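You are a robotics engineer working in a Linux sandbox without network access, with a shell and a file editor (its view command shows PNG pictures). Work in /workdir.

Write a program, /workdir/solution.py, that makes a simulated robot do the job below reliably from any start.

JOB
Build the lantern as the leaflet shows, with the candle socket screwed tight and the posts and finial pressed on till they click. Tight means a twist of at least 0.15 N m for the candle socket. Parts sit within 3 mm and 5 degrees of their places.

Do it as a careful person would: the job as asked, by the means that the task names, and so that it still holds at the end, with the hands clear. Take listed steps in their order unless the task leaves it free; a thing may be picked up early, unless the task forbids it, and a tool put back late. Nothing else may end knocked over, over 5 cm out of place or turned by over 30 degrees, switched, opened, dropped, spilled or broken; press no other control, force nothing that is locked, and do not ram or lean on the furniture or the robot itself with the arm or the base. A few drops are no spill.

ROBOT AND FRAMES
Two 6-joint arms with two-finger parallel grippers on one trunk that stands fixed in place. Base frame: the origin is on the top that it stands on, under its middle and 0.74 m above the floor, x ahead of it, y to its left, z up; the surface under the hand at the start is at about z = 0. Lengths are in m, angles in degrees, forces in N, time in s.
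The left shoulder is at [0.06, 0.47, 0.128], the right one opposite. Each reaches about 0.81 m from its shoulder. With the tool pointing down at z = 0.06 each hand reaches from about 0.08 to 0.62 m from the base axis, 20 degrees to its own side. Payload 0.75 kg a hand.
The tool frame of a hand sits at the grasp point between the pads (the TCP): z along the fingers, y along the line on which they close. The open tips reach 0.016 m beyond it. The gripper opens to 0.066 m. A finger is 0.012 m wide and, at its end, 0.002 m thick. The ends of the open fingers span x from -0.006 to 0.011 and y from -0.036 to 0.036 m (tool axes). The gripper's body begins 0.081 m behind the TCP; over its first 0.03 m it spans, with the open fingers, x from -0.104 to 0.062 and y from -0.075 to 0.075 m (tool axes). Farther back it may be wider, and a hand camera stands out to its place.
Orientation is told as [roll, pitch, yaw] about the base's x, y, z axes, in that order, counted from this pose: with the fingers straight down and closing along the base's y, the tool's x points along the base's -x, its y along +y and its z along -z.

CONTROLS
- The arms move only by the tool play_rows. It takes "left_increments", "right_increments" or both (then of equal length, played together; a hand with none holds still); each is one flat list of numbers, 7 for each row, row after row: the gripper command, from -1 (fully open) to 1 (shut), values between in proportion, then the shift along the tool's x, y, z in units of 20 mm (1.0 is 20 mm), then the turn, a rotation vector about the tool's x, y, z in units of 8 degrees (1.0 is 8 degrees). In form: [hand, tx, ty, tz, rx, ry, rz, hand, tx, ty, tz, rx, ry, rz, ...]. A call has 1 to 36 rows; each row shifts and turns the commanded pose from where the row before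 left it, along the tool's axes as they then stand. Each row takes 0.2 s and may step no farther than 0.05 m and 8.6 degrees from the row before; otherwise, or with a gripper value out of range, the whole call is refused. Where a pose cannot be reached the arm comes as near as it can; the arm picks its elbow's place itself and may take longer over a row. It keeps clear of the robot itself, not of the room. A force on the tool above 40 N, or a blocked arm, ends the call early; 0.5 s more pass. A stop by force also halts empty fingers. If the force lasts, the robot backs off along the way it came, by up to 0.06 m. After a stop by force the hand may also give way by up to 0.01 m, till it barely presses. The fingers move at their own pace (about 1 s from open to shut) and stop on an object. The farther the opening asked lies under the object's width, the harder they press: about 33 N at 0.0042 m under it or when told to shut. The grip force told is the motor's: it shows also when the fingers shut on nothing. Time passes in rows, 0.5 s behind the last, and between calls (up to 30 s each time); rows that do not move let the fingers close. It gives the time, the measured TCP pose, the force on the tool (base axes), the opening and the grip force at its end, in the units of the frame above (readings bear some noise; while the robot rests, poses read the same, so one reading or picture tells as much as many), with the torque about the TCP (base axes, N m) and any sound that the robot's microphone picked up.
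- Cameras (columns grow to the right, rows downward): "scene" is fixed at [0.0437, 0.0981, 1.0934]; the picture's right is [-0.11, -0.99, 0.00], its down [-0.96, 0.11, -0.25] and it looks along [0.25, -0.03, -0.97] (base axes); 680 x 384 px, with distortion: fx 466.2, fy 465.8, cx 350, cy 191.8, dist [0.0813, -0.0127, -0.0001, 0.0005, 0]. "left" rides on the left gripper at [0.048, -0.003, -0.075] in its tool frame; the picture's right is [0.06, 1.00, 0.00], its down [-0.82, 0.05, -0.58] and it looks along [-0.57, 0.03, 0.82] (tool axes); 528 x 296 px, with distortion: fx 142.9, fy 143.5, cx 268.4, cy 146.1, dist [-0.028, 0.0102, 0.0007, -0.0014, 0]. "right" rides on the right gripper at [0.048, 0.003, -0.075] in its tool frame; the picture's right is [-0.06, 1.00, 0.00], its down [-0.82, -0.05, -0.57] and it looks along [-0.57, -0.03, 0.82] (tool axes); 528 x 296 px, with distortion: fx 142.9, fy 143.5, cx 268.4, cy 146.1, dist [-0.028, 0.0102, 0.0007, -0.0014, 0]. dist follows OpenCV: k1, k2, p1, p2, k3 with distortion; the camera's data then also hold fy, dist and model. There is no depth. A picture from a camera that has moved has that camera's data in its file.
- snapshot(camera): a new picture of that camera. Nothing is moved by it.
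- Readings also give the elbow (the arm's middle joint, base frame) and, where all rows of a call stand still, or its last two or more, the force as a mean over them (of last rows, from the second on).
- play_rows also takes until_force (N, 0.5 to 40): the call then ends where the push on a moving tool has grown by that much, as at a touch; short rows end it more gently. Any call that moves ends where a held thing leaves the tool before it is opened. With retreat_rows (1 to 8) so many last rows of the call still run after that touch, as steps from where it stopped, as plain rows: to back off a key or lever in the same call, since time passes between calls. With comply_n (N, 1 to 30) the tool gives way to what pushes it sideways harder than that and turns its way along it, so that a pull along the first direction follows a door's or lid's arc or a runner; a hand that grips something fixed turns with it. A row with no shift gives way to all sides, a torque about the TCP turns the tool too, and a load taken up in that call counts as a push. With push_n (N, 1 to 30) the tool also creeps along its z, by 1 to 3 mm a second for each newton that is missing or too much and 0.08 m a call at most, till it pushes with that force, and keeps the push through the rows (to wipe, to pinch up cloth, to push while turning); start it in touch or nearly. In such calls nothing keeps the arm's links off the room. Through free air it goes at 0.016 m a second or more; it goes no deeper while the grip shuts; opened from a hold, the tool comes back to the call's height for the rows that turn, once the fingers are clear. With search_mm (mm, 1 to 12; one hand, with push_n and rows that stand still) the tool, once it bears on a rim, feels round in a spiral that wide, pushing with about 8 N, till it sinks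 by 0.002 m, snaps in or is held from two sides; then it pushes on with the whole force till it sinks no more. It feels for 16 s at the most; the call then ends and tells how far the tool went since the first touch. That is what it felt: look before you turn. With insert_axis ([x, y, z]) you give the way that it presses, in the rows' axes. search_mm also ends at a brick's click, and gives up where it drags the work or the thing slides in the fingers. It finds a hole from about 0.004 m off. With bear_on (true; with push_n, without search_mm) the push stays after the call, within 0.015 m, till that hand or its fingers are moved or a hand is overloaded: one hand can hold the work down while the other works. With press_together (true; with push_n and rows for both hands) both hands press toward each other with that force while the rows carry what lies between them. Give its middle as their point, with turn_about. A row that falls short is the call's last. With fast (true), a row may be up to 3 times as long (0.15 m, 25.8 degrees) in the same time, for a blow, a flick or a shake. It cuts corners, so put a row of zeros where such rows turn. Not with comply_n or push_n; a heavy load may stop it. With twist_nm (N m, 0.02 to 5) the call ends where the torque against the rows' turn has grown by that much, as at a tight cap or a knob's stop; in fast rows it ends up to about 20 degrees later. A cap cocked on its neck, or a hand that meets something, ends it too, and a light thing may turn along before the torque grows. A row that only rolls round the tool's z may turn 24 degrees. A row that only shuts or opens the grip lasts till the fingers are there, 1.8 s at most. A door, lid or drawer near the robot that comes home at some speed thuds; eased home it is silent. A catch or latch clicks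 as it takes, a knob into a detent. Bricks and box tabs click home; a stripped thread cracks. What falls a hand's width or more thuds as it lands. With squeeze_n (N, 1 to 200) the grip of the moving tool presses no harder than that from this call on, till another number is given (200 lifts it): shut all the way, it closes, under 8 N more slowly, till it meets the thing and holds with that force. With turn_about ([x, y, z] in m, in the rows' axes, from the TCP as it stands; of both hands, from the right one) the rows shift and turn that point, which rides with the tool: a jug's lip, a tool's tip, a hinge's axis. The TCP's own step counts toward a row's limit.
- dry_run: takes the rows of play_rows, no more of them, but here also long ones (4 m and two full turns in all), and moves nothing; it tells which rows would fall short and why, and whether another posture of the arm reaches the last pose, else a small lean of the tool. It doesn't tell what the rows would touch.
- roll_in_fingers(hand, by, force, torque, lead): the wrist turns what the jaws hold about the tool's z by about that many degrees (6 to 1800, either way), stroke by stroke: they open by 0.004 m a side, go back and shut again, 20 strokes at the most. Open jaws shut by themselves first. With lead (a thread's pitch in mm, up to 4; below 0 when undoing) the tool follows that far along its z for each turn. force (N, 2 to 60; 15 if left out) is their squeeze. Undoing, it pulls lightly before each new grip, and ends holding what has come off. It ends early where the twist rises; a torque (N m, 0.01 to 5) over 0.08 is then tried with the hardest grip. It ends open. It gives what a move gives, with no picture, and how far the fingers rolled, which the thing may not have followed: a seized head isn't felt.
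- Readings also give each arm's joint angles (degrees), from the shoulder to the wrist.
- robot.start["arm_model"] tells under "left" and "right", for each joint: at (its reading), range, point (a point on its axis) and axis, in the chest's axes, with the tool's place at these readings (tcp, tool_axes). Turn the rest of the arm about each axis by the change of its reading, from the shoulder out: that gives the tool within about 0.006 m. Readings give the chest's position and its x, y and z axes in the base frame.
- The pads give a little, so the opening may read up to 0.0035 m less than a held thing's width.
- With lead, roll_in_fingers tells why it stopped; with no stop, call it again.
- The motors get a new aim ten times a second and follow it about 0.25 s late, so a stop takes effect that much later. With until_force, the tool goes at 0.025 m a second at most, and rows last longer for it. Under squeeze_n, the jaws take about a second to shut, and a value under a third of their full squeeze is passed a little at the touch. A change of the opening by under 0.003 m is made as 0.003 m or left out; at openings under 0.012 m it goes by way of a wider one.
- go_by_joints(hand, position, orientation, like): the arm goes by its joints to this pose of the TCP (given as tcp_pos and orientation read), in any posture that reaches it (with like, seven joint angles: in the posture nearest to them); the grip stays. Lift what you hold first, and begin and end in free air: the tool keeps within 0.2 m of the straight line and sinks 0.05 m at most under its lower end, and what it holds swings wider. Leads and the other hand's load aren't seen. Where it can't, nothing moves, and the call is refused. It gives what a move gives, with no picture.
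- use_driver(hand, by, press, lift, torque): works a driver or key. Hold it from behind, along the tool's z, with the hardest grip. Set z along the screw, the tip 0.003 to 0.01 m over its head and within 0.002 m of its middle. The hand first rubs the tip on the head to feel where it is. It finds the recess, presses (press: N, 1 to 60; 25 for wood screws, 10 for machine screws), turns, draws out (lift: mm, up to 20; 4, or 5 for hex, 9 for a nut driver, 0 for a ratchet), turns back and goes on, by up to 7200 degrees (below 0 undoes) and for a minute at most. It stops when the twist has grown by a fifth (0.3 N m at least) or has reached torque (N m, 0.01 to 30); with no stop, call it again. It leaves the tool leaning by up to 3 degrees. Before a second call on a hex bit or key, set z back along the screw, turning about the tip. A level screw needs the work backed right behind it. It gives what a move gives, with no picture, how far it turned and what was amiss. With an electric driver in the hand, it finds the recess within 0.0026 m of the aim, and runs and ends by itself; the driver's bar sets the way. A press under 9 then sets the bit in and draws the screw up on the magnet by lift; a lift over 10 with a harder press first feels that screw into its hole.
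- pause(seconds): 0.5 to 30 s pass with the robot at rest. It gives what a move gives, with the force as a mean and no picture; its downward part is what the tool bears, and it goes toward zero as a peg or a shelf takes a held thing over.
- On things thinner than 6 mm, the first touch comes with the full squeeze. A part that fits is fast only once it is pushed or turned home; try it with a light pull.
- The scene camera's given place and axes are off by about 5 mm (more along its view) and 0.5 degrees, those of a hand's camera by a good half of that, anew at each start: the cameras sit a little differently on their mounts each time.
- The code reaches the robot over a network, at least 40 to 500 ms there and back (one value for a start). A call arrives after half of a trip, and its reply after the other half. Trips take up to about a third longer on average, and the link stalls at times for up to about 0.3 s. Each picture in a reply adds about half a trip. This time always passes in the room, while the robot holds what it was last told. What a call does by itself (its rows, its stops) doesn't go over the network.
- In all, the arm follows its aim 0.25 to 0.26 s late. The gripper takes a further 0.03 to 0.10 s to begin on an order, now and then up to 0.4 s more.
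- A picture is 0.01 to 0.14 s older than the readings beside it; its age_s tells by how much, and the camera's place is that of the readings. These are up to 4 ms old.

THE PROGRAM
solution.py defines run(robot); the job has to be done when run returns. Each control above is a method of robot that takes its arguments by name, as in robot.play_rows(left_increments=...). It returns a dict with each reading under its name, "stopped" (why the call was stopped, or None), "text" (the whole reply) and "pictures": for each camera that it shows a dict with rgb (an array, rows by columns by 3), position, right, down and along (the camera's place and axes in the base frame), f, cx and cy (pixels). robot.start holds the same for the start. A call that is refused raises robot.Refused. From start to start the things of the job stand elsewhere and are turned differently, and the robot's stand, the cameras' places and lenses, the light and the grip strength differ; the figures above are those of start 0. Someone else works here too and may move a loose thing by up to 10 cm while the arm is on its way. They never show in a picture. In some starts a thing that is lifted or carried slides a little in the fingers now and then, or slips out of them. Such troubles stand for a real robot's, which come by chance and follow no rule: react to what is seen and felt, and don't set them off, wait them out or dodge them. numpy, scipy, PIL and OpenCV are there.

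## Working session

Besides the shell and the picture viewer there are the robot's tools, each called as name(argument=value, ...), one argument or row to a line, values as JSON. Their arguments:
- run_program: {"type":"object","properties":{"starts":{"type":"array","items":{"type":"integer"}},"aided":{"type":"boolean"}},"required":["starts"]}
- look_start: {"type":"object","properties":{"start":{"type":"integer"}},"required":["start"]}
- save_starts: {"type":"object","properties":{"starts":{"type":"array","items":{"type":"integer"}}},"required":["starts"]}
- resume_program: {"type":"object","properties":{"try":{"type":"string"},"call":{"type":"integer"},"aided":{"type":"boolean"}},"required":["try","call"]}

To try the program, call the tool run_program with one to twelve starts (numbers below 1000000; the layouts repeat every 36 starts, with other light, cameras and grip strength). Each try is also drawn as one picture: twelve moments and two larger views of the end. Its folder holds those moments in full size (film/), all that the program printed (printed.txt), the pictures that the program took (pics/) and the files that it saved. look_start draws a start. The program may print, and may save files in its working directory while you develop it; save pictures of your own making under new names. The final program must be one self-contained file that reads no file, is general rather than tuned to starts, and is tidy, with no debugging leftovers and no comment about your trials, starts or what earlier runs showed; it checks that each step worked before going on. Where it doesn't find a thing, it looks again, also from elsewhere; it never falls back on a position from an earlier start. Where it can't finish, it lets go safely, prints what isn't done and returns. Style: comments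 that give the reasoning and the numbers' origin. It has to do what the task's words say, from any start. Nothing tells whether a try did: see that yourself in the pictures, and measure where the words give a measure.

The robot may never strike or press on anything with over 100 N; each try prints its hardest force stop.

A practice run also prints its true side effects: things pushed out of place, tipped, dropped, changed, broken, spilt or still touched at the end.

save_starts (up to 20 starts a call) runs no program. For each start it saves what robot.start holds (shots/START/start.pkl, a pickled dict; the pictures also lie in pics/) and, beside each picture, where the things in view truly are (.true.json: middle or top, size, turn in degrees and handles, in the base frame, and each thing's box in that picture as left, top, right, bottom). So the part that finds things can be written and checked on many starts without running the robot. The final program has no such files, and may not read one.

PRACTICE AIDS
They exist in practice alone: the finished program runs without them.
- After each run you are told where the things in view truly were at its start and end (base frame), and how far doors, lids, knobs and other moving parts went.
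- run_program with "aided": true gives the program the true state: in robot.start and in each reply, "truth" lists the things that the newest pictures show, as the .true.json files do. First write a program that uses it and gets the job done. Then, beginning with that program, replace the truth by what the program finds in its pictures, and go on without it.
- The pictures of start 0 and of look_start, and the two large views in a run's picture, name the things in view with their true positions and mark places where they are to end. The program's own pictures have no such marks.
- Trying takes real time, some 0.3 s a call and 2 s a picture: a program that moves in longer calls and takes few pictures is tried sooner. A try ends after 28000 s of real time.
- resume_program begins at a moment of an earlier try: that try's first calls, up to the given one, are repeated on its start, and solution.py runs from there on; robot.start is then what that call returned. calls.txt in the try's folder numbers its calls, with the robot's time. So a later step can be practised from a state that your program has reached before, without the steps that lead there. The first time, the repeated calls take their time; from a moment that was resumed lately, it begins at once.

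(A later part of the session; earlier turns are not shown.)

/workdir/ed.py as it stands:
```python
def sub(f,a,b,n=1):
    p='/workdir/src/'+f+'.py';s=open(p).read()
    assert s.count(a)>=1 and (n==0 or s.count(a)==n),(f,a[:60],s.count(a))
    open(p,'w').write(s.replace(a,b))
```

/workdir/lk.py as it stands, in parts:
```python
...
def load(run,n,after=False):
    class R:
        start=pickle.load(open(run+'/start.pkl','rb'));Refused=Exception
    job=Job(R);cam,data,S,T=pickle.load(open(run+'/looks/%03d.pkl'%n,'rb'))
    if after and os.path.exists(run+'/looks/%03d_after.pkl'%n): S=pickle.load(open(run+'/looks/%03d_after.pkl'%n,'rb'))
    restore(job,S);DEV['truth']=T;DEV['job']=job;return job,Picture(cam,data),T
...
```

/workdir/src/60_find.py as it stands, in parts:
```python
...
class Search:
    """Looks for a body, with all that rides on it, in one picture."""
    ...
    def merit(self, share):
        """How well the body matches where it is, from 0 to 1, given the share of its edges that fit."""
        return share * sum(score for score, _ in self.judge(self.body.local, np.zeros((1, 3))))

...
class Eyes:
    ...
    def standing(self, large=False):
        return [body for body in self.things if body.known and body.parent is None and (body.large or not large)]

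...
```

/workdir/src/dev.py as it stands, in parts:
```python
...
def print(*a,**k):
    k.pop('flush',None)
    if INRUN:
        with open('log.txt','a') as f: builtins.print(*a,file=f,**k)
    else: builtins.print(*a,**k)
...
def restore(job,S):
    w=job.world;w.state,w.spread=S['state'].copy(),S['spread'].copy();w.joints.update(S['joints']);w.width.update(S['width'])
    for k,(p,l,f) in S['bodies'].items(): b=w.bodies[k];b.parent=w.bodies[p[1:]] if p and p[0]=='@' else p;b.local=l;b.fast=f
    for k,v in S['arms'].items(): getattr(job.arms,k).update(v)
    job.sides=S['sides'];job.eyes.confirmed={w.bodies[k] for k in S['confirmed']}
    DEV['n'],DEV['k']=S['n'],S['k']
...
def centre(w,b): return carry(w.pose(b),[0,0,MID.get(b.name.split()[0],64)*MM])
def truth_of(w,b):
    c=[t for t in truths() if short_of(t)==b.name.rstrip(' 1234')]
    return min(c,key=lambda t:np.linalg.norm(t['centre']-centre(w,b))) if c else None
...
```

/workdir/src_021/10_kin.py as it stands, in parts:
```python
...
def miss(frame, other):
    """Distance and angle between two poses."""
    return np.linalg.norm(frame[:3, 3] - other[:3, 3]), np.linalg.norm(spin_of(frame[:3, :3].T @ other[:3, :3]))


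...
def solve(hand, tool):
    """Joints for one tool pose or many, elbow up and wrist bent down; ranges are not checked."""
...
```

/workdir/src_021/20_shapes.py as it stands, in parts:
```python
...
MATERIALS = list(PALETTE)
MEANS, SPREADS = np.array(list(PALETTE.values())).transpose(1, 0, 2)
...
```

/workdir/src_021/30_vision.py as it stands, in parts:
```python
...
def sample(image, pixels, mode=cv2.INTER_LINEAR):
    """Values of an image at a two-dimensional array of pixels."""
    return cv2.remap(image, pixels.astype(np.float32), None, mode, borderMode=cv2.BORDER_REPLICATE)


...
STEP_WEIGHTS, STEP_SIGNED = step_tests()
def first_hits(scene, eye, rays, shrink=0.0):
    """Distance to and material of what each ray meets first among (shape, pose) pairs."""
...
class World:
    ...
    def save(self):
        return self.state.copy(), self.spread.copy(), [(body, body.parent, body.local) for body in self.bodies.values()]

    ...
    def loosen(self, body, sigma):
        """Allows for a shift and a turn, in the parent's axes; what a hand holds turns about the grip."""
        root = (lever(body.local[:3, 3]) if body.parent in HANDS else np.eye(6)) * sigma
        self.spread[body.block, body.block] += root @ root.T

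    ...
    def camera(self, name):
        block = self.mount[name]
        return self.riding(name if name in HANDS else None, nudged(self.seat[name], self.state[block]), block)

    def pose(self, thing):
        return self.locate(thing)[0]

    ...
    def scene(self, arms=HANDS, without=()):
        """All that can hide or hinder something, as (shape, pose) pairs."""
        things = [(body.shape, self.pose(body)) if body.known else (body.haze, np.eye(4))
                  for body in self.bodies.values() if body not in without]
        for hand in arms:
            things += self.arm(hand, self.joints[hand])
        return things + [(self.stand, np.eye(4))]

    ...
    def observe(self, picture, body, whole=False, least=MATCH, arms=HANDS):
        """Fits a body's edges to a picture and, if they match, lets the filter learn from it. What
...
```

```bash
cd /workdir && export OMP_NUM_THREADS=1 OPENBLAS_NUM_THREADS=1 && python3 lk.py 022_1 23,28,33,35,36,37 socket 70 && sed -n '/^MATERIALS\|^PALETTE/,/^class/p' src/20_shapes.py | head -50; cat pal.py | head -60; for d in runs/02[12]_*; do grep -B5 "'heard': 'snap'" $d/log.txt | awk '/astray/{n=0} / r6 /{n++} /snap/{printf "%d ",n; n=0}'; echo -n "| "; done
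```

```text
PALETTE = {
    "table": ((0.00, 0.00, 0.00), (0.22, 0.03, 0.07)),
    "mahogany": ((-1.10, 0.47, 0.16), (0.30, 0.12, 0.14)),
    "hole": ((-2.30, 0.40, -0.05), (0.40, 0.22, 0.16)),
    "pine": ((-0.38, 0.22, 0.35), (0.32, 0.07, 0.11)),
    "groove": ((-1.30, 0.32, 0.44), (0.45, 0.11, 0.19)),
    "oak": ((-0.80, 0.31, 0.30), (0.55, 0.08, 0.13)),
    "brass": ((-0.70, 0.31, 0.76), (0.40, 0.09, 0.26)),
    "brass wall": ((-0.95, 0.36, 0.62), (0.55, 0.12, 0.33)),      # mirrors what is round it
    "tin": ((-0.20, 0.02, 0.00), (0.38, 0.06, 0.14)),
    "tin wall": ((-0.55, 0.04, 0.04), (0.35, 0.04, 0.09)),
    "wax": ((-0.02, 0.00, -0.01), (0.25, 0.04, 0.09)),
    "lit wax": ((0.20, -0.01, -0.06), (0.15, 0.04, 0.07)),
    "red": ((-1.50, 1.30, 0.08), (0.42, 0.30, 0.13)),
    "green": ((-0.60, -0.60, 0.62), (0.36, 0.22, 0.20)),
    "blue": ((-1.08, -0.30, -0.78), (0.28, 0.18, 0.18)),
    "yellow": ((-0.21, 0.17, 1.12), (0.24, 0.07, 0.26)),
    "red glass": ((-1.60, 1.03, 0.07), (0.75, 0.55, 0.16)),
    "green glass": ((-0.80, -0.10, 0.36), (0.50, 0.26, 0.28)),
    "blue glass": ((-1.25, 0.00, -0.48), (0.58, 0.20, 0.35)),
    "yellow glass": ((-0.55, 0.34, 1.09), (0.20, 0.09, 0.48)),
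    "shelf": ((-0.70, 0.38, 0.65), (0.45, 0.08, 0.20)),
    "paper": ((0.05, -0.01, -0.14), (0.20, 0.03, 0.05)),
    "finger": ((-1.60, 0.00, -0.10), (0.35, 0.10, 0.15)),
    "print": ((-0.87, 0.15, 0.24), (0.45, 0.25, 0.16)),
    "robot": ((0.00, 0.00, 0.00), (9.00, 9.00, 9.00)),
}
MATERIALS = list(PALETTE)
MEANS, SPREADS = np.array(list(PALETTE.values())).transpose(1, 0, 2)
MOTLEY = ("print", "red glass", "green glass", "blue glass", "yellow glass")

# The parts, measured in the hand cameras' pictures. Each stands upright on its origin, as it does
# in the lantern, except that a post's origin is at its shoulder, over the tenon.
BASE_TOP, POST_OFFSET = 36 * MM, 55 * MM
CORNERS = ((1, 1), (-1, 1), (-1, -1), (1, -1))


def base_shape(step=18, top=36, stud=2.9, tip=49.4, half=78, hole=7.6, at=55):
    shape = Shape().box("mahogany", half, step, top).box("print", 84, 0, step - 3).box("mahogany", 84, step - 3, step)
    for x, y in CORNERS:
        shape.box("hole", hole, top, top + 0.05, at=(at * x, at * y))
    return shape.lathe("brass", [(stud, top), (stud, tip), (1.5, 52)]).fills((84, 84), 0, 36).fills(3, 36, 52)


def dish_shape(foot=24.1, rim=27.7, high=11, wall=1.3, floor=1.8, inner=22.9, hole=3.6):
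    shape = Shape(creases=True).lathe("tin", [(inner, floor - 0.4), (inner, floor)])
    shape.bowl("tin wall", [(inner, floor), (rim - wall, high), (rim, high), (foot, 0)])
    return shape.lathe("table", [(hole, floor), (hole, floor + 0.05)]).fills(27.5, 0, 12)


from dev_env import *
from collections import defaultdict
D=defaultdict(list)
def collect(W,pic,ok):
    cam=W.camera(pic.camera)[0];h,w=pic.rgb.shape[:2];st=2
    gx,gy=np.meshgrid(np.arange(0,w,st),np.arange(0,h,st));px=np.c_[gx.ravel(),gy.ravel()]
    rays=pic.rays(px)@cam[:3,:3].T
    sc=W.scene();d,m=first_hits(sc,cam[:3,3],rays)
    d2,m2=first_hits([(W.bodies[k].shape,W.pose(W.bodies[k])) for k in ok],cam[:3,3],rays)
    t=-cam[2,3]/np.minimum(rays[:,2],-1e-6);P=cam[:3,3]+t[:,None]*rays
    table=(m==0)&np.isinf(d)&(P[:,0]>0.03)&(P[:,0]<0.48)&(np.abs(P[:,1])<0.5)
    if table.sum()<300: return
    T=pic.tint[px[:,1],px[:,0]];t0=np.median(T[table],0);D['t0'].append(t0[None])
    m=np.where(table,0,np.where((d2==d)&np.isfinite(d)&(m>0),m,99)).reshape(gx.shape).astype(np.uint8)
    for k in np.unique(m):
        if k==99: continue
        mask=(m==k).astype(np.uint8)
        er=cv2.erode(mask,np.ones((2,2) if MATERIALS[k] not in('groove','hole','tin wall') else (1,1),np.uint8))
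        v=T[er.ravel()>0]-t0
        if len(v)>3: D[MATERIALS[k]].append(v[np.random.permutation(len(v))[:60]])
for f,s in(('runs/004_start0',0),('runs/005_start9',9),('runs/005_start30',30)):
    L=pickle.load(open(f+'/log.pkl','rb'));T=truth(s)
    if isinstance(L,tuple): L=L[0]
    W=true_world(start(s),T)
    for n,h,r,p,c in L[5:] if s==0 else L[::2]:
        pic=Picture(h,p);set_arm(W,r,pic);sc=W.scene();ok=[]
        for k in sorted(W.bodies,key=lambda k:k not in('base','frame')):
            v=W.observe(pic,W.bodies[k])
            if v and v>0.7: ok.append(k)
        collect(W,pic,ok)
    print(s,{h:(W.state[W.offset[h]]/DEG).round(2) for h in HANDS})
for k,v in D.items():
    a=np.vstack(v);q=np.percentile(a,[16,50,84],axis=0);print('%-12s'%k,len(v),q[1].round(2),((q[2]-q[0])/2).round(2),a.std(0).round(2))
| 1 1 1 1 2 | 3 4 1 1 2 | 1 1 1 1 2 | 5 1 1 1 2 | 1 1 1 1 2 | 1 1 2 1 | 1 1 1 1 2 | 1 1 1 1 | 1 1 1 1 | 1 1 1 1 2 | 1 2 1 1 | 
```

View /workdir/v/a.png

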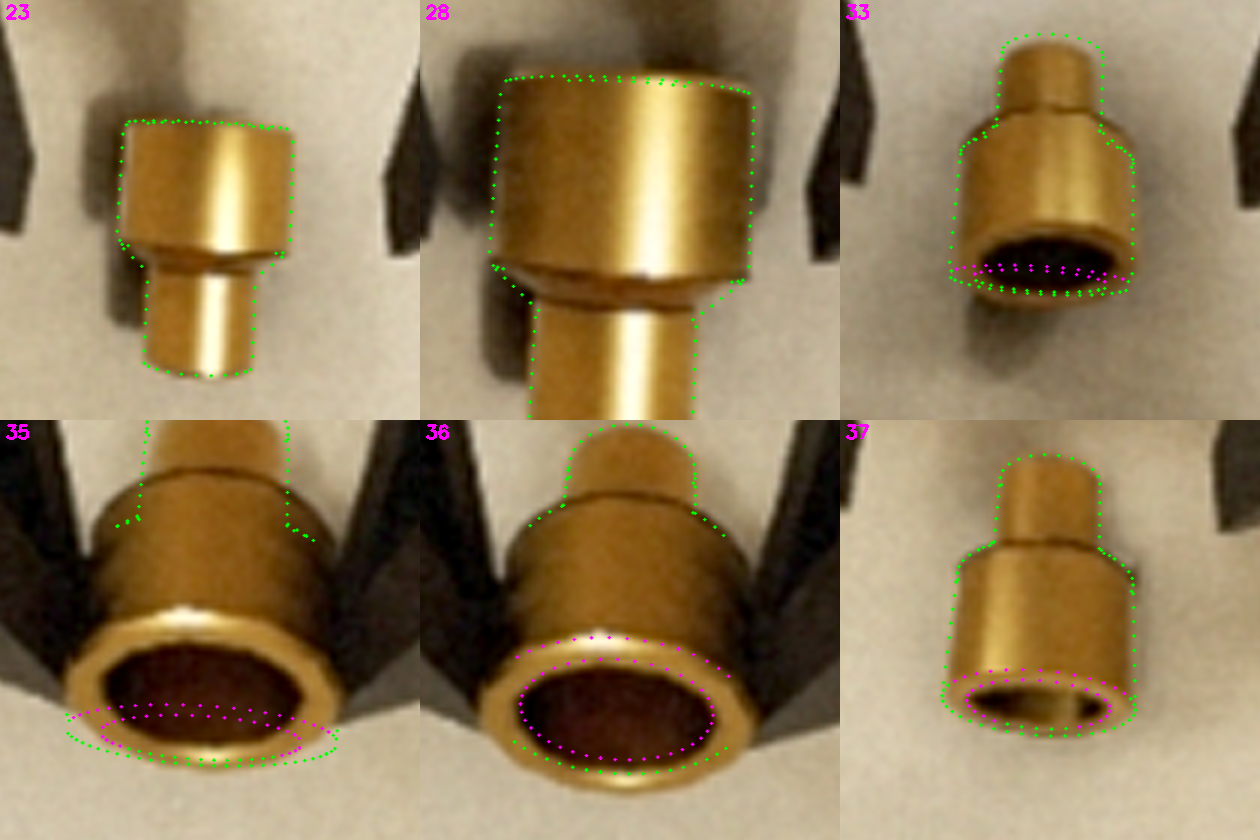

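```bash
cd /workdir && export OMP_NUM_THREADS=1 OPENBLAS_NUM_THREADS=1 && cat > t25.py <<'E'
from lk import *
import glob
for run in sorted(glob.glob('runs/02[12]_*')):
  V=[]
  for n in range(3,60,2):
    if not os.path.exists(run+'/looks/%03d_after.pkl'%n): continue
    job,pic,T=load(run,n,True);W=job.world
    if pic.camera=='scene' or 'start10' in run and n>6: continue
    cam=W.camera(pic.camera)[0];h,w=pic.rgb.shape[:2];st=3
    gx,gy=np.meshgrid(np.arange(0,w,st),np.arange(0,h,st));px=np.c_[gx.ravel(),gy.ravel()]
    rays=pic.rays(px)@cam[:3,:3].T
    d,m=first_hits(W.scene(),cam[:3,3],rays)
    t=-cam[2,3]/np.minimum(rays[:,2],-1e-6);P=cam[:3,3]+t[:,None]*rays
    table=(np.isinf(d)&(P[:,0]>0.03)&(P[:,0]<0.45)&(np.abs(P[:,1])<0.4)).reshape(gx.shape).astype(np.uint8)
    table=cv2.erode(table,np.ones((3,3),np.uint8)).ravel()>0
    if table.sum()<300: continue
    X=pic.tint[px[table,1],px[table,0]];V.append(X-np.median(X,0))
  V=np.vstack(V)
  out=[]
  for lo,hi in((-.4,-.2),(-.7,-.4),(-1.1,-.7),(-1.6,-1.1)):
    s=V[(V[:,0]>lo)&(V[:,0]<hi)]
    if len(s)>20: out.append('%5d(%.2f %.2f %.2f)'%(len(s),*np.median(s,0)))
  print(run[5:],len(V),' '.join(out))
E
python3 t25.py
```

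```text
021_start14 38558  2978(-0.28 0.05 0.08)  1557(-0.51 0.08 0.14)   711(-0.85 0.12 0.20)   261(-1.24 0.18 0.37)
021_start2 65453  6335(-0.29 0.05 0.08)  4295(-0.50 0.08 0.13)  1281(-0.82 0.12 0.19)   167(-1.22 0.17 0.34)
021_start23 58185  4729(-0.28 0.05 0.09)  3000(-0.53 0.09 0.15)   822(-0.85 0.14 0.25)   315(-1.21 0.17 0.34)
021_start9 63453  4871(-0.28 0.04 0.10)  2363(-0.52 0.07 0.14)  1476(-0.83 0.15 0.30)   700(-1.20 0.18 0.38)
022_start0 57722  4797(-0.29 0.05 0.09)  2864(-0.49 0.09 0.15)   591(-0.81 0.13 0.22)   144(-1.26 0.18 0.37)
022_start1 68084  5864(-0.29 0.05 0.09)  3825(-0.51 0.09 0.13)  1031(-0.85 0.13 0.21)   350(-1.21 0.17 0.35)
022_start10 5540   448(-0.28 0.06 0.08)   312(-0.53 0.10 0.16)   179(-0.76 0.14 0.26)
022_start14 63877  5771(-0.28 0.05 0.08)  2771(-0.50 0.08 0.12)  1035(-0.86 0.12 0.21)   413(-1.22 0.17 0.34)
022_start26 83253  5123(-0.31 0.07 0.12)  4441(-0.50 0.10 0.15)  1338(-0.84 0.14 0.23)   306(-1.21 0.19 0.38)
022_start28 84334  6030(-0.30 0.04 0.08)  5837(-0.50 0.07 0.12)  1547(-0.86 0.10 0.17)   612(-1.26 0.14 0.30)
022_start4 57190  6585(-0.27 0.05 0.08)  3015(-0.51 0.08 0.14)  1155(-0.83 0.13 0.24)   571(-1.27 0.19 0.38)
022_start5 41424  2814(-0.29 0.06 0.09)  2028(-0.51 0.10 0.15)   843(-0.84 0.14 0.27)   182(-1.24 0.20 0.38)
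```

```bash
cd /workdir && export OMP_NUM_THREADS=1 OPENBLAS_NUM_THREADS=1 && cp -r src src_022 && cat dev_env.py | head -30; cat tf3.py hs.py; sed -n '/^def dish_shape/,$p' src/20_shapes.py
```

```text
import glob as _g, pickle, sys, time
for _f in sorted(_g.glob('/workdir/src/[0-9]*.py')): exec(compile(open(_f).read(),_f,'exec'))
from mont import mont
from tr import truth,start
np.set_printoptions(linewidth=200,suppress=True,precision=4)
def draw(W,pic,bodies,s=3,crop=None,gamma=0.8,scene=None,flip=True,box=False):
    im=cv2.resize((255*(pic.rgb/255.)**gamma).astype(np.uint8),None,fx=s,fy=s,interpolation=cv2.INTER_CUBIC)
    allp=[]
    for b in bodies:
        if b.local is None: continue
        e=Edges(pic,W.camera(pic.camera)[0],[(b.shape,np.eye(4))],W.pose(b),scene or W.scene())
        for u,sg,cr in zip(e.pixel,e.signed,e.crease):
            cv2.circle(im,tuple(np.round(((u+0.5)*s-0.5)*8).astype(int)),9,(0,255,0) if sg else (0,255,255) if cr else (255,0,255),-1,cv2.LINE_AA,3);allp.append(u)
    if box and allp:
        c=(np.min(allp,0)+np.max(allp,0))/2;x0,y0=np.clip(c-box/2,0,pic.size-box).astype(int);crop=(x0,y0,x0+box,y0+box)
    if crop: im=im[crop[1]*s:crop[3]*s,crop[0]*s:crop[2]*s]
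    return im[::-1,::-1] if flip and pic.camera!='scene' else im

def qof(r,h): return np.radians(np.array(r[h+'_joint angles'])[[0,1,3,4,5,6]])
SHORT={'lantern base':'base','drip dish':'dish','lantern candle':'candle','candle socket':'socket','roof finial':'finial','tin roof':'roof','top frame':'frame','post holder':'holder','pane holder':'rack','grooved post':'post'}
def shape_of(n):
    if n.startswith('post'): return post_shape()
    if n in('red','green','blue','yellow'): return pane_shape(n)
    return globals()[n+'_shape']()
def true_poses(T):
    if isinstance(T,dict): T=list(T.values())
    out={};k=0
    for t in T:
        n=SHORT.get(t['name'],t['name'].split()[0]);c=np.array(t['centre']);R=turn(2,t['yaw']*DEG);z0=t['foot_top_z'][0]
        if n in('tack','leaflet') or n not in list(SHORT.values())+['red','green','blue','yellow']: continue
from dev_env import *
import os
def sym_err(n,A,B):
    c=(0,0,.018) if n in('socket','finial') else (0,0,0)
    d=np.linalg.norm(carry(A,c)[:2]-carry(B,c)[:2])/MM
    if n in('socket','finial'): return d,np.arccos(np.clip(A[:3,2]@B[:3,2],-1,1))/DEG
    per={'base':90,'frame':90,'roof':90,'holder':180,'rack':360}.get(n)
    return d,0 if per is None else abs(((heading(A[:3,0])-heading(B[:3,0]))/DEG+per/2)%per-per/2)
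_p=Search.place;M={}
def place(s,*a,**k):
    t=time.time();r=_p(s,*a,**k);M[s.body.name]=(r,time.time()-t);return r
Search.place=place
for i in map(int,sys.argv[2:]):
    class R:
        start=start(i)
        def snapshot(camera): return R.start
    job=Job(R);w=job.world;T=true_poses(truth(i));t=time.time();job.eyes.overlook(job.leaflet,job.shelves,float(sys.argv[1]));out=[]
    for b in job.eyes.things:
        if not b.known: out.append(b.name+':none')
        elif b.name in T:
            e=sym_err(b.name,w.pose(b),T[b.name])
            out.append('%s%s%.0f'%(b.name[:3],'!!' if e[0]>32 else '?' if e[1]>30 else '',M[b.name][0]*100))
    print(i,[int(M[k][0]*100) for k in('leaflet','shelves')],' '.join(out),'%.0fs'%(time.time()-t),{k[:3]:int(v[1]) for k,v in M.items()} if i in(0,18) else '',flush=True)
    cv2.imwrite('v/f%d.png'%i,draw(w,Picture('scene',R.start['pictures']['scene']),[b for b in w.bodies.values() if b.known],s=2)[...,::-1])
# search for small parts in logged hand pictures: merits of true and false matches per rest
from lk import *
import glob as _g
res={}
for run in sorted(sum((_g.glob('runs/%s*'%p) for p in sys.argv[2].split(',')),[])):
    last=pickle.load(open(run+'/cp_0.pkl','rb'))['k']
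    for n in range(5,last+1):
        job,pic,T=load(run,n,True);w=job.world
        if pic.camera=='scene': continue
        cam=w.camera(pic.camera)[0];ray=cam[:3,:3]@pic.rays([[268,90]])[0];spot=cam[:3,3]-ray*cam[2,3]/ray[2]
        for name in sys.argv[1].split(','):
            b=w.bodies[name];t=truth_of(w,b);sv=w.save();t0=time.time()
            for ri,rest in enumerate(b.rests):
                w.restore(sv);b.local=None;S=Search(w,pic,b);r=S.place(area_round(spot,.13),[rest],.03)
                if r:
                    e=np.linalg.norm((centre(w,b)-t['centre'])[:2])/MM if t else 999
                    res.setdefault((name,ri,'true' if e<20 and ri==0 else 'near' if e<50 else 'false'),[]).append('%d(%s:%d)'%(S.merit(1)*100,run.split('start')[1],n) if S.merit(1)>.15 and e>20 else '%d'%(S.merit(1)*100))
            w.restore(sv)
for k in sorted(res): print(k,' '.join(sorted(res[k],key=lambda s:-int(s.split('(')[0]))[:12]))
def dish_shape(foot=24.1, rim=27.7, high=11, wall=1.3, floor=1.8, inner=22.9, hole=3.6):
    shape = Shape(creases=True).lathe("tin", [(inner, floor - 0.4), (inner, floor)])
    shape.bowl("tin wall", [(inner, floor), (rim - wall, high), (rim, high), (foot, 0)])
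    return shape.lathe("table", [(hole, floor), (hole, floor + 0.05)]).fills(27.5, 0, 12)


def socket_shape(stem=8.9, neck=14.2, shoulder=18.9, cup=14.4, high=38.5, bore=10.7):
    shape = Shape().lathe("brass wall", [(stem, 0), (stem, neck), (cup, shoulder), (cup, high - 0.1)])
    shape.lathe("brass", [(cup, high - 0.1), (cup, high)]).lathe("groove", [(bore, high), (bore, high + 0.05)])
    return shape.fills(14.3, 18, 39).fills(9, 0, 18)


def candle_shape(radius=9.8, high=57):
    shape = Shape().lathe("wax", [(radius, 0), (radius, high - 0.1)])
    return shape.lathe("lit wax", [(radius, high - 0.1), (radius, high)]).fills(10, 0, 61)


def post_shape(half=11.5, high=130.1, peg=4.2, tip=141.7, groove=2.6):
    shape = Shape(creases=True).box("pine", half, 0, high).box("pine", 6.5, -14, 0)
    shape.box("groove", (half + 0.05, groove), 0.1, high - 8).box("groove", (groove, half + 0.05), 0.1, high - 8)
    # The grooves run out into funnels, so their ends show no edge.
    shape.lines = [(a, b) for a, b in shape.lines if a[2] != b[2] or a[2] not in (0.1 * MM, (high - 8) * MM)]
    return shape.lathe("pine", [(peg, high), (peg, high + 5), (1.5, tip)]).fills((11.5, 11.5), 0, 130).fills(5, -14, 141)


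def pane_shape(colour, half=47.8, thick=1.95, high=127.8, border=10.8):
    shape = Shape().box(colour + " glass", (half - border, 0.6), border, high - border)
    for side in (1, -1):
        shape.box(colour, (border / 2, thick), 0, high, at=(side * (half - border / 2), 0))
    shape.box(colour, (half - border, thick), 0, border).box(colour, (half - border, thick), high - border, high)
    return shape.fills((48, 2), 0, 128)


def frame_shape(outer=71.8, inner=40.2, high=12.8, hole=5.4):
    shape = Shape()
    middle, bar = (outer + inner) / 2, (outer - inner) / 2
    for side in (1, -1):
        for half, at in (((outer, bar), (0, side * middle)), ((bar, inner), (side * middle, 0))):
            shape.box("mahogany", half, 0, high, at).fills(half, 0, high, at)
    for x, y in CORNERS:
        shape.lathe("hole", [(hole, high), (hole, high + 0.05)], at=(55 * x, 55 * y))
    return shape


def roof_shape(eaves=66, low=12, ridge=16, high=48, chimney=15.9, cap=67.5, pin=3.7, lip=38):
    shape = Shape(creases=True).box("tin", eaves, low, high, top=ridge).box("tin", lip, 0, low)
    shape.lathe("tin", [(chimney, high), (chimney, cap)]).lathe("brass", [(pin, cap), (pin, 75), (1.2, 79)])
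    for half, bottom in ((66, 12), (53, 21), (41, 30), (28, 39)):
        shape.fills((half, half), bottom, bottom + 9)
    return shape.fills((lip, lip), 0, 12).fills(16, 48, 68).fills(4, 68, 79)


def finial_shape(collar=10.7, neck=12, belly=13.8, waist=19.4, upper=10.7, shoulder=29.1, crown=2, high=34):
    profile = [(collar, 0), (collar, neck), (belly, waist), (upper, shoulder), (crown, high)]
    return Shape().lathe("red", profile).fills(14, 0, 34)


def holder_shape(long=108, wide=24.3, step=6, high=24):
    return Shape().box("oak", (108, 30), 0, step).box("oak", (long, wide), step, high).fills((108, 30), 0, 24)


def rack_shape(step=8, high=34, cheek=6.0, half=39):
    shape = Shape().box("oak", (40, 90), 0, step)
    for slot, side in itertools.product(PANE_SLOTS, (1, -1)):
        shape.box("oak", (half, cheek / 2), step, high, at=(0, slot / MM + side * (2.5 + cheek / 2)))
    return shape.fills((40, 90), 0, 34)


def shelves_shape(gap=260, wide=421, deep=215, high=115, slab=14):
    """The two shelves at the back of the table; the origin lies midway between their fronts."""
    shape = Shape().fills((20, 900), 0, 900, at=(deep + 30, 0))     # the wall behind them
    for side in (1, -1):
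        at = (deep / 2, side * (gap + wide / 2))
        shape.box("shelf", (deep / 2, wide / 2), high - slab, high, at).fills((deep / 2, wide / 2), 0, high, at)
        for y in np.linspace(gap + 7, gap + wide - 7, 4):
            shape.box("shelf", (deep / 2 - 2, 6), 0, high - slab, at=(deep / 2, side * y))
        shape.fills((45, 140), high, high + 85, at=(105, side * (gap + 280)))   # their tins
    return shape


def leaflet_shape(half=210, high=305):
    return Shape().box("paper", (1, half), 0, high).fills((30, half), 0, high, at=(28, 0))


# Where the posts stand along their holder's x and the panes along their rack's y.
POST_SLOTS = np.array([-84, -28, 28, 84]) * MM
PANE_SLOTS = np.array([-69, -23, 23, 69]) * MM


def finger_shape(width, tip=16, near=8.3, far=-1.5, root=-28, flare=7.6, slope=25, side=19.8):
    """The two fingers' sharp edges in the tool frame, which show where the hand camera sits."""
    shape = Shape()
    for s in (1, -1):
        def at(x, y, z):
            return np.array([x, s * (width / MM / 2 + y), z])
        a, b, c, d = at(near, 0, tip), at(far, 0, tip), at(root, flare, -55), at(side, slope, -40)
        shape.piece("finger", [a, b, c, d, at(near, 1.5, tip), at(far, 1.5, tip), at(root, slope, -55)])
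        shape.lines += [(a * MM, b * MM), (b * MM, (b + 0.85 * (c - b)) * MM),
                        (at(near, 1.5, tip) * MM, (0.4 * at(near, 1.5, tip) + 0.6 * d) * MM)]
    return shape


ARM_GAP = 12 * MM       # extra room round an arm: between two arms the errors of both add up


@functools.lru_cache(None)
def hand_shape(width):
    """What the hand hides, with a millimetre or two to spare."""
    shape = Shape()
    for s in (1, -1):
        for sections in (((17.5, -5.5, 7, -0.7, 4), (-40, -25, 20, -0.7, 27), (-58, -33, 22, -0.7, 28)),
                         ((-38, -30, 22, 2, 27), (-47, -33, 29.5, 2, 27.5), (-57, -33, 29.5, 2, 27.5),
                          (-80, -33, 20, 2, 28))):
            shape.piece("robot", [(x, s * (width / MM / 2 + y), z) for z, x0, x1, y0, y1 in sections
                                  for x in (x0, x1) for y in (y0, y1)])
    for half, low, high, x in (((28, 80), -98, -74, -6), ((44, 44), -225, -95, 0), ((40, 30), -138, -88, -80)):
        shape.box("robot", half, low, high, at=(x, 0)).fills(half, low, high, at=(x, 0))
    reach = width / MM / 2
    shape.fills((14, reach + 14), -15, 17).fills((30, reach + 27), -75, -15)
    return shape.fills((22, 14), -110, -66, at=(42, 0)).padded(ARM_GAP)


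def limb_shapes():
    """Upper arm and forearm, each in its own frame, stout enough to cover their motors."""
    upper, fore = Shape(), Shape()
    for limb, half, low, high, x in ((upper, (35, 55), -30, 320, 0), (upper, (60, 55), 260, 345, 35),
                                     (fore, (35, 55), -30, 90, 0), (fore, (30, 30), 90, 210, 0),
                                     (fore, (40, 45), 200, 335, 0)):
        limb.box("robot", half, low, high, at=(x, 0)).fills(half, low, high, at=(x, 0))
    return upper.padded(ARM_GAP), fore.padded(ARM_GAP)


def stand_shape():
    """The arms' feet, the pole between them with its head, and the wall on the right, in the base frame."""
    shape = Shape().lathe("robot", [(58, 0), (58, 30), (40, 90)]).fills(58, 0, 90)
    shape.piece("robot", [(x + dx, y, z) for x, z in ((0, 60), (-165, 565)) for dx in (-22, 22) for y in (-20, 20)])
    for y in (470, -470):
        shape.lathe("robot", [(105, 0), (105, 15), (70, 15), (60, 130)], at=(60, y))
        # The robot itself keeps its hands this far from the feet, as dry_run tells.
        shape.box("robot", (60, 45), 0, 50, at=(-60, y)).fills(112, 0, 88, at=(60, y)).fills(64, 0, 155, at=(60, y))
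    shape.box("robot", (38, 52), 660, 720, at=(-115, 0)).box("robot", (22, 20), 550, 740, at=(-160, 0))
    for z in range(90, 600, 85):
        shape.fills((38, 22), z, z + 85, at=((18 - z) / 3.06, 0))
    return shape.fills((70, 55), 600, 750, at=(-130, 0)).fills((900, 20), 0, 900, at=(0, -790))
```

```bash
cd /workdir && export OMP_NUM_THREADS=1 OPENBLAS_NUM_THREADS=1 && python3 - <<'E'
from ed import sub
sub('20_shapes','MOTLEY = (','# In shade the table gets darker and warmer, much like brass or wood; this is a usual measure of it.\nSHADE = float(os.environ.get("SH", 0.5)) * np.array([-1, 0.16, 0.28])\nMOTLEY = (')
sub('10_kin','import itertools\n','import itertools\nimport os\n')
sub('30_vision','''    variance = SPREADS[:, None] ** 2 + SPREADS[None] ** 2
    distinct = (step**2 / variance).sum(axis=2)
''','''    covariance = np.eye(3) * (SPREADS[:, None] ** 2 + SPREADS[None] ** 2)[..., None]
    covariance[0] += np.outer(SHADE, SHADE)
    covariance[1:, 0] += np.outer(SHADE, SHADE)
    weights = np.linalg.solve(covariance, step[..., None])[..., 0]
    distinct = (weights * step).sum(axis=2)
''')
sub('30_vision','return step / variance / np.maximum','return weights / np.maximum')
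sub('30_vision','''            off = (sample(tint, pixels + sign * side * self.normal) - MEANS[material]) / spread
            merit *= np.clip(1.5 - np.square(off).sum(axis=2) / 10, 0, 1)
''','''            off = (sample(tint, pixels + sign * side * self.normal) - MEANS[material]) / spread
            shade = SHADE / spread * (material == 0)[:, None]
            explained = np.maximum((off * shade).sum(axis=2), 0) ** 2 / (1 + np.square(shade).sum(axis=1))
            merit *= np.clip(1.5 - (np.square(off).sum(axis=2) - explained) / 10, 0, 1)
''')
E
cat > rg.py <<'E'
# regression: shares and merits of things on the table in logged hand looks
from lk import *
import glob
res={}
for run in sorted(glob.glob('runs/02[12]_*')):
  if 'start10' in run or run.endswith('021_start14'): continue
  last=pickle.load(open(run+'/cp_3.pkl','rb'))['k']
  for n in range(3,last):
    if not os.path.exists(run+'/looks/%03d_after.pkl'%n): continue
    job,pic,T=load(run,n,True);w=job.world
    if pic.camera=='scene': continue
    for b in job.eyes.standing():
      t=truth_of(w,b)
      if t is None or np.linalg.norm(centre(w,b)-t['centre'])>.012 or miss(w.pose(b),w.camera(pic.camera)[0])[0]>.33: continue
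      if b.large and n%3: continue
      sv=w.save();w.loosen(b,.5*b.give);sh=w.observe(pic,b,least=.2)
      if sh is not None: res.setdefault(b.name,[]).append((sh,Search(w,pic,b).merit(sh) if not b.large else 0))
      w.restore(sv)
for k,v in sorted(res.items()):
  v=np.array(v);print('%-7s n%3d share'%(k,len(v)),np.percentile(v[:,0],[5,15,50]).round(2).tolist(),'<.55: %d'%(v[:,0]<.55).sum(),'merit',np.percentile(v[:,1],[5,15,50]).round(2).tolist())
E
(SH=0 python3 rg.py > f1.txt 2>&1 & SH=0.5 python3 rg.py > f2.txt 2>&1; wait); cat f1.txt; echo; cat f2.txt; python3 -c "
from dev_env import *
print([(m,bool(s)) for m,s in zip(MATERIALS,STEP_SIGNED[0]) if not s])"; SH=0 python3 -c "
from dev_env import *
print([(m,bool(s)) for m,s in zip(MATERIALS,STEP_SIGNED[0]) if not s])"
```

```text
base    n103 share [0.8, 0.86, 0.91] <.55: 0 merit [0.0, 0.0, 0.0]
candle  n 71 share [0.63, 0.77, 0.88] <.55: 2 merit [0.06, 0.15, 0.36]
dish    n 55 share [0.72, 0.76, 0.85] <.55: 0 merit [0.17, 0.33, 0.6]
finial  n 63 share [0.65, 0.75, 0.87] <.55: 0 merit [0.05, 0.12, 0.38]
frame   n  9 share [0.9, 0.9, 0.94] <.55: 0 merit [0.0, 0.0, 0.0]
holder  n 30 share [0.72, 0.79, 0.87] <.55: 0 merit [0.0, 0.0, 0.0]
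rack    n 64 share [0.45, 0.59, 0.72] <.55: 8 merit [0.0, 0.0, 0.0]
roof    n  3 share [0.85, 0.87, 0.95] <.55: 0 merit [0.0, 0.0, 0.0]
socket  n 66 share [0.57, 0.64, 0.76] <.55: 1 merit [0.15, 0.18, 0.31]

base    n103 share [0.83, 0.86, 0.91] <.55: 0 merit [0.0, 0.0, 0.0]
candle  n 71 share [0.65, 0.77, 0.88] <.55: 0 merit [0.08, 0.17, 0.41]
dish    n 55 share [0.72, 0.76, 0.85] <.55: 0 merit [0.17, 0.38, 0.68]
finial  n 63 share [0.67, 0.79, 0.89] <.55: 1 merit [0.09, 0.14, 0.41]
frame   n  9 share [0.92, 0.94, 0.96] <.55: 0 merit [0.0, 0.0, 0.0]
holder  n 30 share [0.77, 0.81, 0.87] <.55: 0 merit [0.0, 0.0, 0.0]
rack    n 64 share [0.48, 0.59, 0.73] <.55: 8 merit [0.0, 0.0, 0.0]
roof    n  3 share [0.85, 0.87, 0.95] <.55: 0 merit [0.0, 0.0, 0.0]
socket  n 66 share [0.58, 0.69, 0.79] <.55: 1 merit [0.23, 0.26, 0.39]
[('table', False), ('tin', False), ('tin wall', False), ('wax', False), ('green glass', False), ('paper', False), ('print', False), ('robot', False)]
[('table', False), ('tin', False), ('tin wall', False), ('wax', False), ('robot', False)]
```

```bash
cd /workdir && export OMP_NUM_THREADS=1 OPENBLAS_NUM_THREADS=1 && sed -i 's/M\[s.body.name\]=(r,time.time()-t)/M[s.body.name]=(s.merit(1) if r else 0,time.time()-t)/; /cv2.imwrite/d' tf3.py && (SH=0 nohup python3 tf3.py 0.15 $(seq 1 2 35) > f1.txt 2>&1 &) && (SH=0.5 nohup python3 tf3.py 0.15 $(seq 1 2 35) > f2.txt 2>&1 &) ; sleep 3
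```

```text
(no output)
```

```bash
cd /workdir && for d in runs/021_start2; do grep -B9 "'heard': 'snap'" $d/log.txt | grep -v "^     err" | cut -c1-150 | head -24; done; grep -B14 "#168" runs/022_start0/log.txt | cut -c1-150 | head -12; for d in runs/02[12]_*; do awk '/SET post/{p=1} p&&/astray/{printf "%s%s%s%s%s%s%s ", $2,$3,","$4",",$5,$6,","$7",",$8; p=0}' $d/log.txt; echo; done
```

```text
  #148 t455 l r5  F[-1  0  4] w22.1  
  #149 t458 l r9 {'until_force': 10} F[ 0 -1  3] w22.1 row 9 (left hand): force on tool changed by as much as was asked 
  #150 t460 l r3 {'until_force': 10} F[ 0  0 -2] w22.1 row 3 (left hand): force on tool changed by as much as was asked 
   short 4.4
  look58 r base:0.84(0.3 0.0d)E[4.9 0.3 0.0] post4:0.71(2.9 1.4d)E[-0.2 0.1 1.3]
  look59 l base:0.94(0.2 0.0d)E[4.8 0.4 0.0] post4:0.90(0.6 0.2d)E[0.3 0.5 1.3]
   astray 3.3 [0.2 -0.7 2.8]mm [0.3 0.6 -0.2]d
  #153 t464 l r6  F[-2  1 20] w22.1  {'heard': 'snap'}
--
  look67 l base:0.73(0.2 0.0d)E[4.9 1.6 0.0] post3:0.90(0.2 0.0d)E[0.6 -1.4 1.3]
  #174 t513 l r8 {'until_force': 10} F[-1  3 -2] w22.1 row 8 (left hand): force on tool changed by as much as was asked 
  #175 t515 l r3 {'until_force': 10} F[-1  3 -3] w22.1 row 2 (left hand): force on tool changed by as much as was asked 
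   short 4.8
  look68 r base:0.75(0.2 0.3d)E[5.1 1.7 0.0] post3:0.91(2.0 1.1d)E[-0.5 -2.1 1.5]
  look69 l base:0.76(0.3 0.4d)E[4.9 0.4 0.0] post3:0.86(0.2 0.1d)E[-0.1 -0.4 1.3]
   astray 3.1 [0.2 -0.6 2.9]mm [0.2 0.3 0.0]d
  #178 t519 l r6  F[-1  2 19] w22.1  {'heard': 'snap'}
--
  #198 t559 l r5  F[ 0 -2  4] w22.1  
  #199 t562 l r8 {'until_force': 10} F[-2  3 -3] w22.1 row 8 (left hand): force on tool changed by as much as was asked 
  #200 t563 l r3 {'until_force': 10} F[-2  2 -3] w22.1 row 3 (left hand): force on tool changed by as much as was asked 
   short 5.6
  look78 r base:0.76(0.2 0.0d)E[5.2 1.4 0.0] post2:0.84(4.1 2.1d)E[-0.0 -1.4 1.4]
  look79 l base:0.88(0.1 0.0d)E[5.1 1.3 0.0] post2:0.87(0.3 0.0d)E[0.4 -0.7 1.3]
  look60 r base:0.82(0.2 0.0d)E[-1.6 0.3 -0.1] post4:0.84(0.2 0.1d)E[0.9 -0.0 0.3]
  look61 l base:1.00(0.2 0.0d)E[-1.4 0.3 -0.1] post4:0.80(0.2 0.1d)E[0.5 -1.2 0.3]
  #161 t411 l r5  F[-3  2  2] w21.8  
  #162 t413 l r5  F[-4  3  1] w21.8  
  #163 t415 l r8 {'until_force': 10} F[-4  3 -4] w21.8 row 7 (left hand): force on tool changed by as much as was asked 
     err [-0.2 -2.1 14.5]mm [-0.6 0.1 0.0]d
  #164 t418 l r6 {'until_force': 10} F[-4  4 -2] w21.8 row 6 (left hand): force on tool changed by as much as was asked 
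     err [-0.3 -2.8 4.2]mm [-0.7 0.1 0.3]d
  #165 t419 l r3 {'until_force': 10} F[-8  6 -3] w21.8 row 2 (left hand): force on tool changed by as much as was asked 
     err [-0.0 -3.4 4.4]mm [-1.0 0.2 0.5]d
   short 4.4
  look62 r base:0.84(0.1 0.0d)E[-1.3 0.3 -0.1] post4:0.81(5.6 2.8d)E[0.2 0.1 0.1]

3.3[0.2,-0.7,2.8]mm[0.3,0.6,-0.2]d 3.1[0.2,-0.6,2.9]mm[0.2,0.3,0.0]d 3.9[0.3,-0.1,2.8]mm[1.1,0.9,0.0]d 1.8[0.1,-0.1,1.4]mm[0.5,0.3,0.2]d 
4.5[0.1,-0.6,2.0]mm[1.9,-0.3,0.3]d 7.2[0.2,0.4,1.5]mm[4.0,-0.1,0.4]d 3.4[0.2,-1.2,3.2]mm[-0.1,-0.3,0.2]d 2.6[0.1,0.1,1.1]mm[1.3,0.1,0.1]d 
3.0[0.9,-0.7,2.3]mm[0.5,0.1,0.2]d 2.6[0.1,-0.3,-2.6]mm[0.1,-0.0,-0.1]d 1.4[0.9,-0.7,1.2]mm[-0.2,-0.2,-0.1]d 1.9[0.9,0.1,0.9]mm[0.7,0.1,-0.1]d 
5.3[0.7,-1.2,2.6]mm[1.8,-0.2,0.9]d 1.8[0.0,-0.9,1.5]mm[0.0,0.1,0.1]d 1.4[1.3,-0.2,0.8]mm[-0.2,-0.1,-0.3]d 1.5[0.5,-0.1,1.4]mm[0.0,0.0,-0.1]d 
2.4[0.9,-1.0,1.7]mm[0.3,-0.1,0.2]d 2.4[-0.2,-0.9,1.9]mm[0.4,0.2,-0.0]d 3.8[0.6,-0.4,2.3]mm[1.4,-0.0,0.1]d 2.5[0.7,-1.3,1.5]mm[0.3,0.1,0.2]d 
1.8[0.7,-0.4,1.6]mm[0.1,-0.5,0.2]d 3.0[-0.0,-0.9,2.1]mm[0.3,0.8,0.1]d 3.0[0.2,-0.6,1.6]mm[0.7,0.9,0.2]d 2.2[0.9,-1.2,1.3]mm[0.1,0.1,-0.3]d 
3.8[-0.0,-0.5,2.2]mm[1.5,0.0,0.4]d 2.1[0.1,-0.7,1.8]mm[0.3,-0.1,0.4]d 3.8[0.1,-0.9,3.6]mm[-0.1,-0.4,-0.0]d 1.2[0.0,0.4,1.1]mm[0.4,-0.2,0.1]d 
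2.6[0.8,-0.0,2.4]mm[0.5,-0.0,0.4]d 2.3[0.9,0.2,1.3]mm[0.9,0.1,0.3]d 3.0[0.4,0.1,2.8]mm[0.4,0.1,0.2]d 2.0[0.5,-0.2,1.0]mm[0.7,0.1,0.1]d 
1.5[0.4,-0.3,1.2]mm[0.3,-0.2,0.4]d 2.7[0.3,-0.2,1.9]mm[0.9,-0.3,-0.2]d 2.6[0.2,0.4,2.4]mm[0.8,-0.4,0.3]d 1.6[0.1,0.4,0.9]mm[0.9,-0.2,-0.2]d 
1.9[0.3,-1.4,1.7]mm[-0.4,-0.0,0.3]d 2.2[0.2,-0.4,1.0]mm[0.8,0.2,-0.0]d 0.5[-0.2,-0.5,0.3]mm[-0.3,-0.1,-0.0]d 
2.6[1.1,-0.6,1.9]mm[0.0,0.3,0.2]d 1.7[0.3,-0.5,1.3]mm[0.3,-0.0,0.3]d 1.8[1.0,-0.7,0.6]mm[-0.0,0.3,0.2]d 1.0[-0.2,-0.6,0.9]mm[-0.2,0.2,0.0]d 
```

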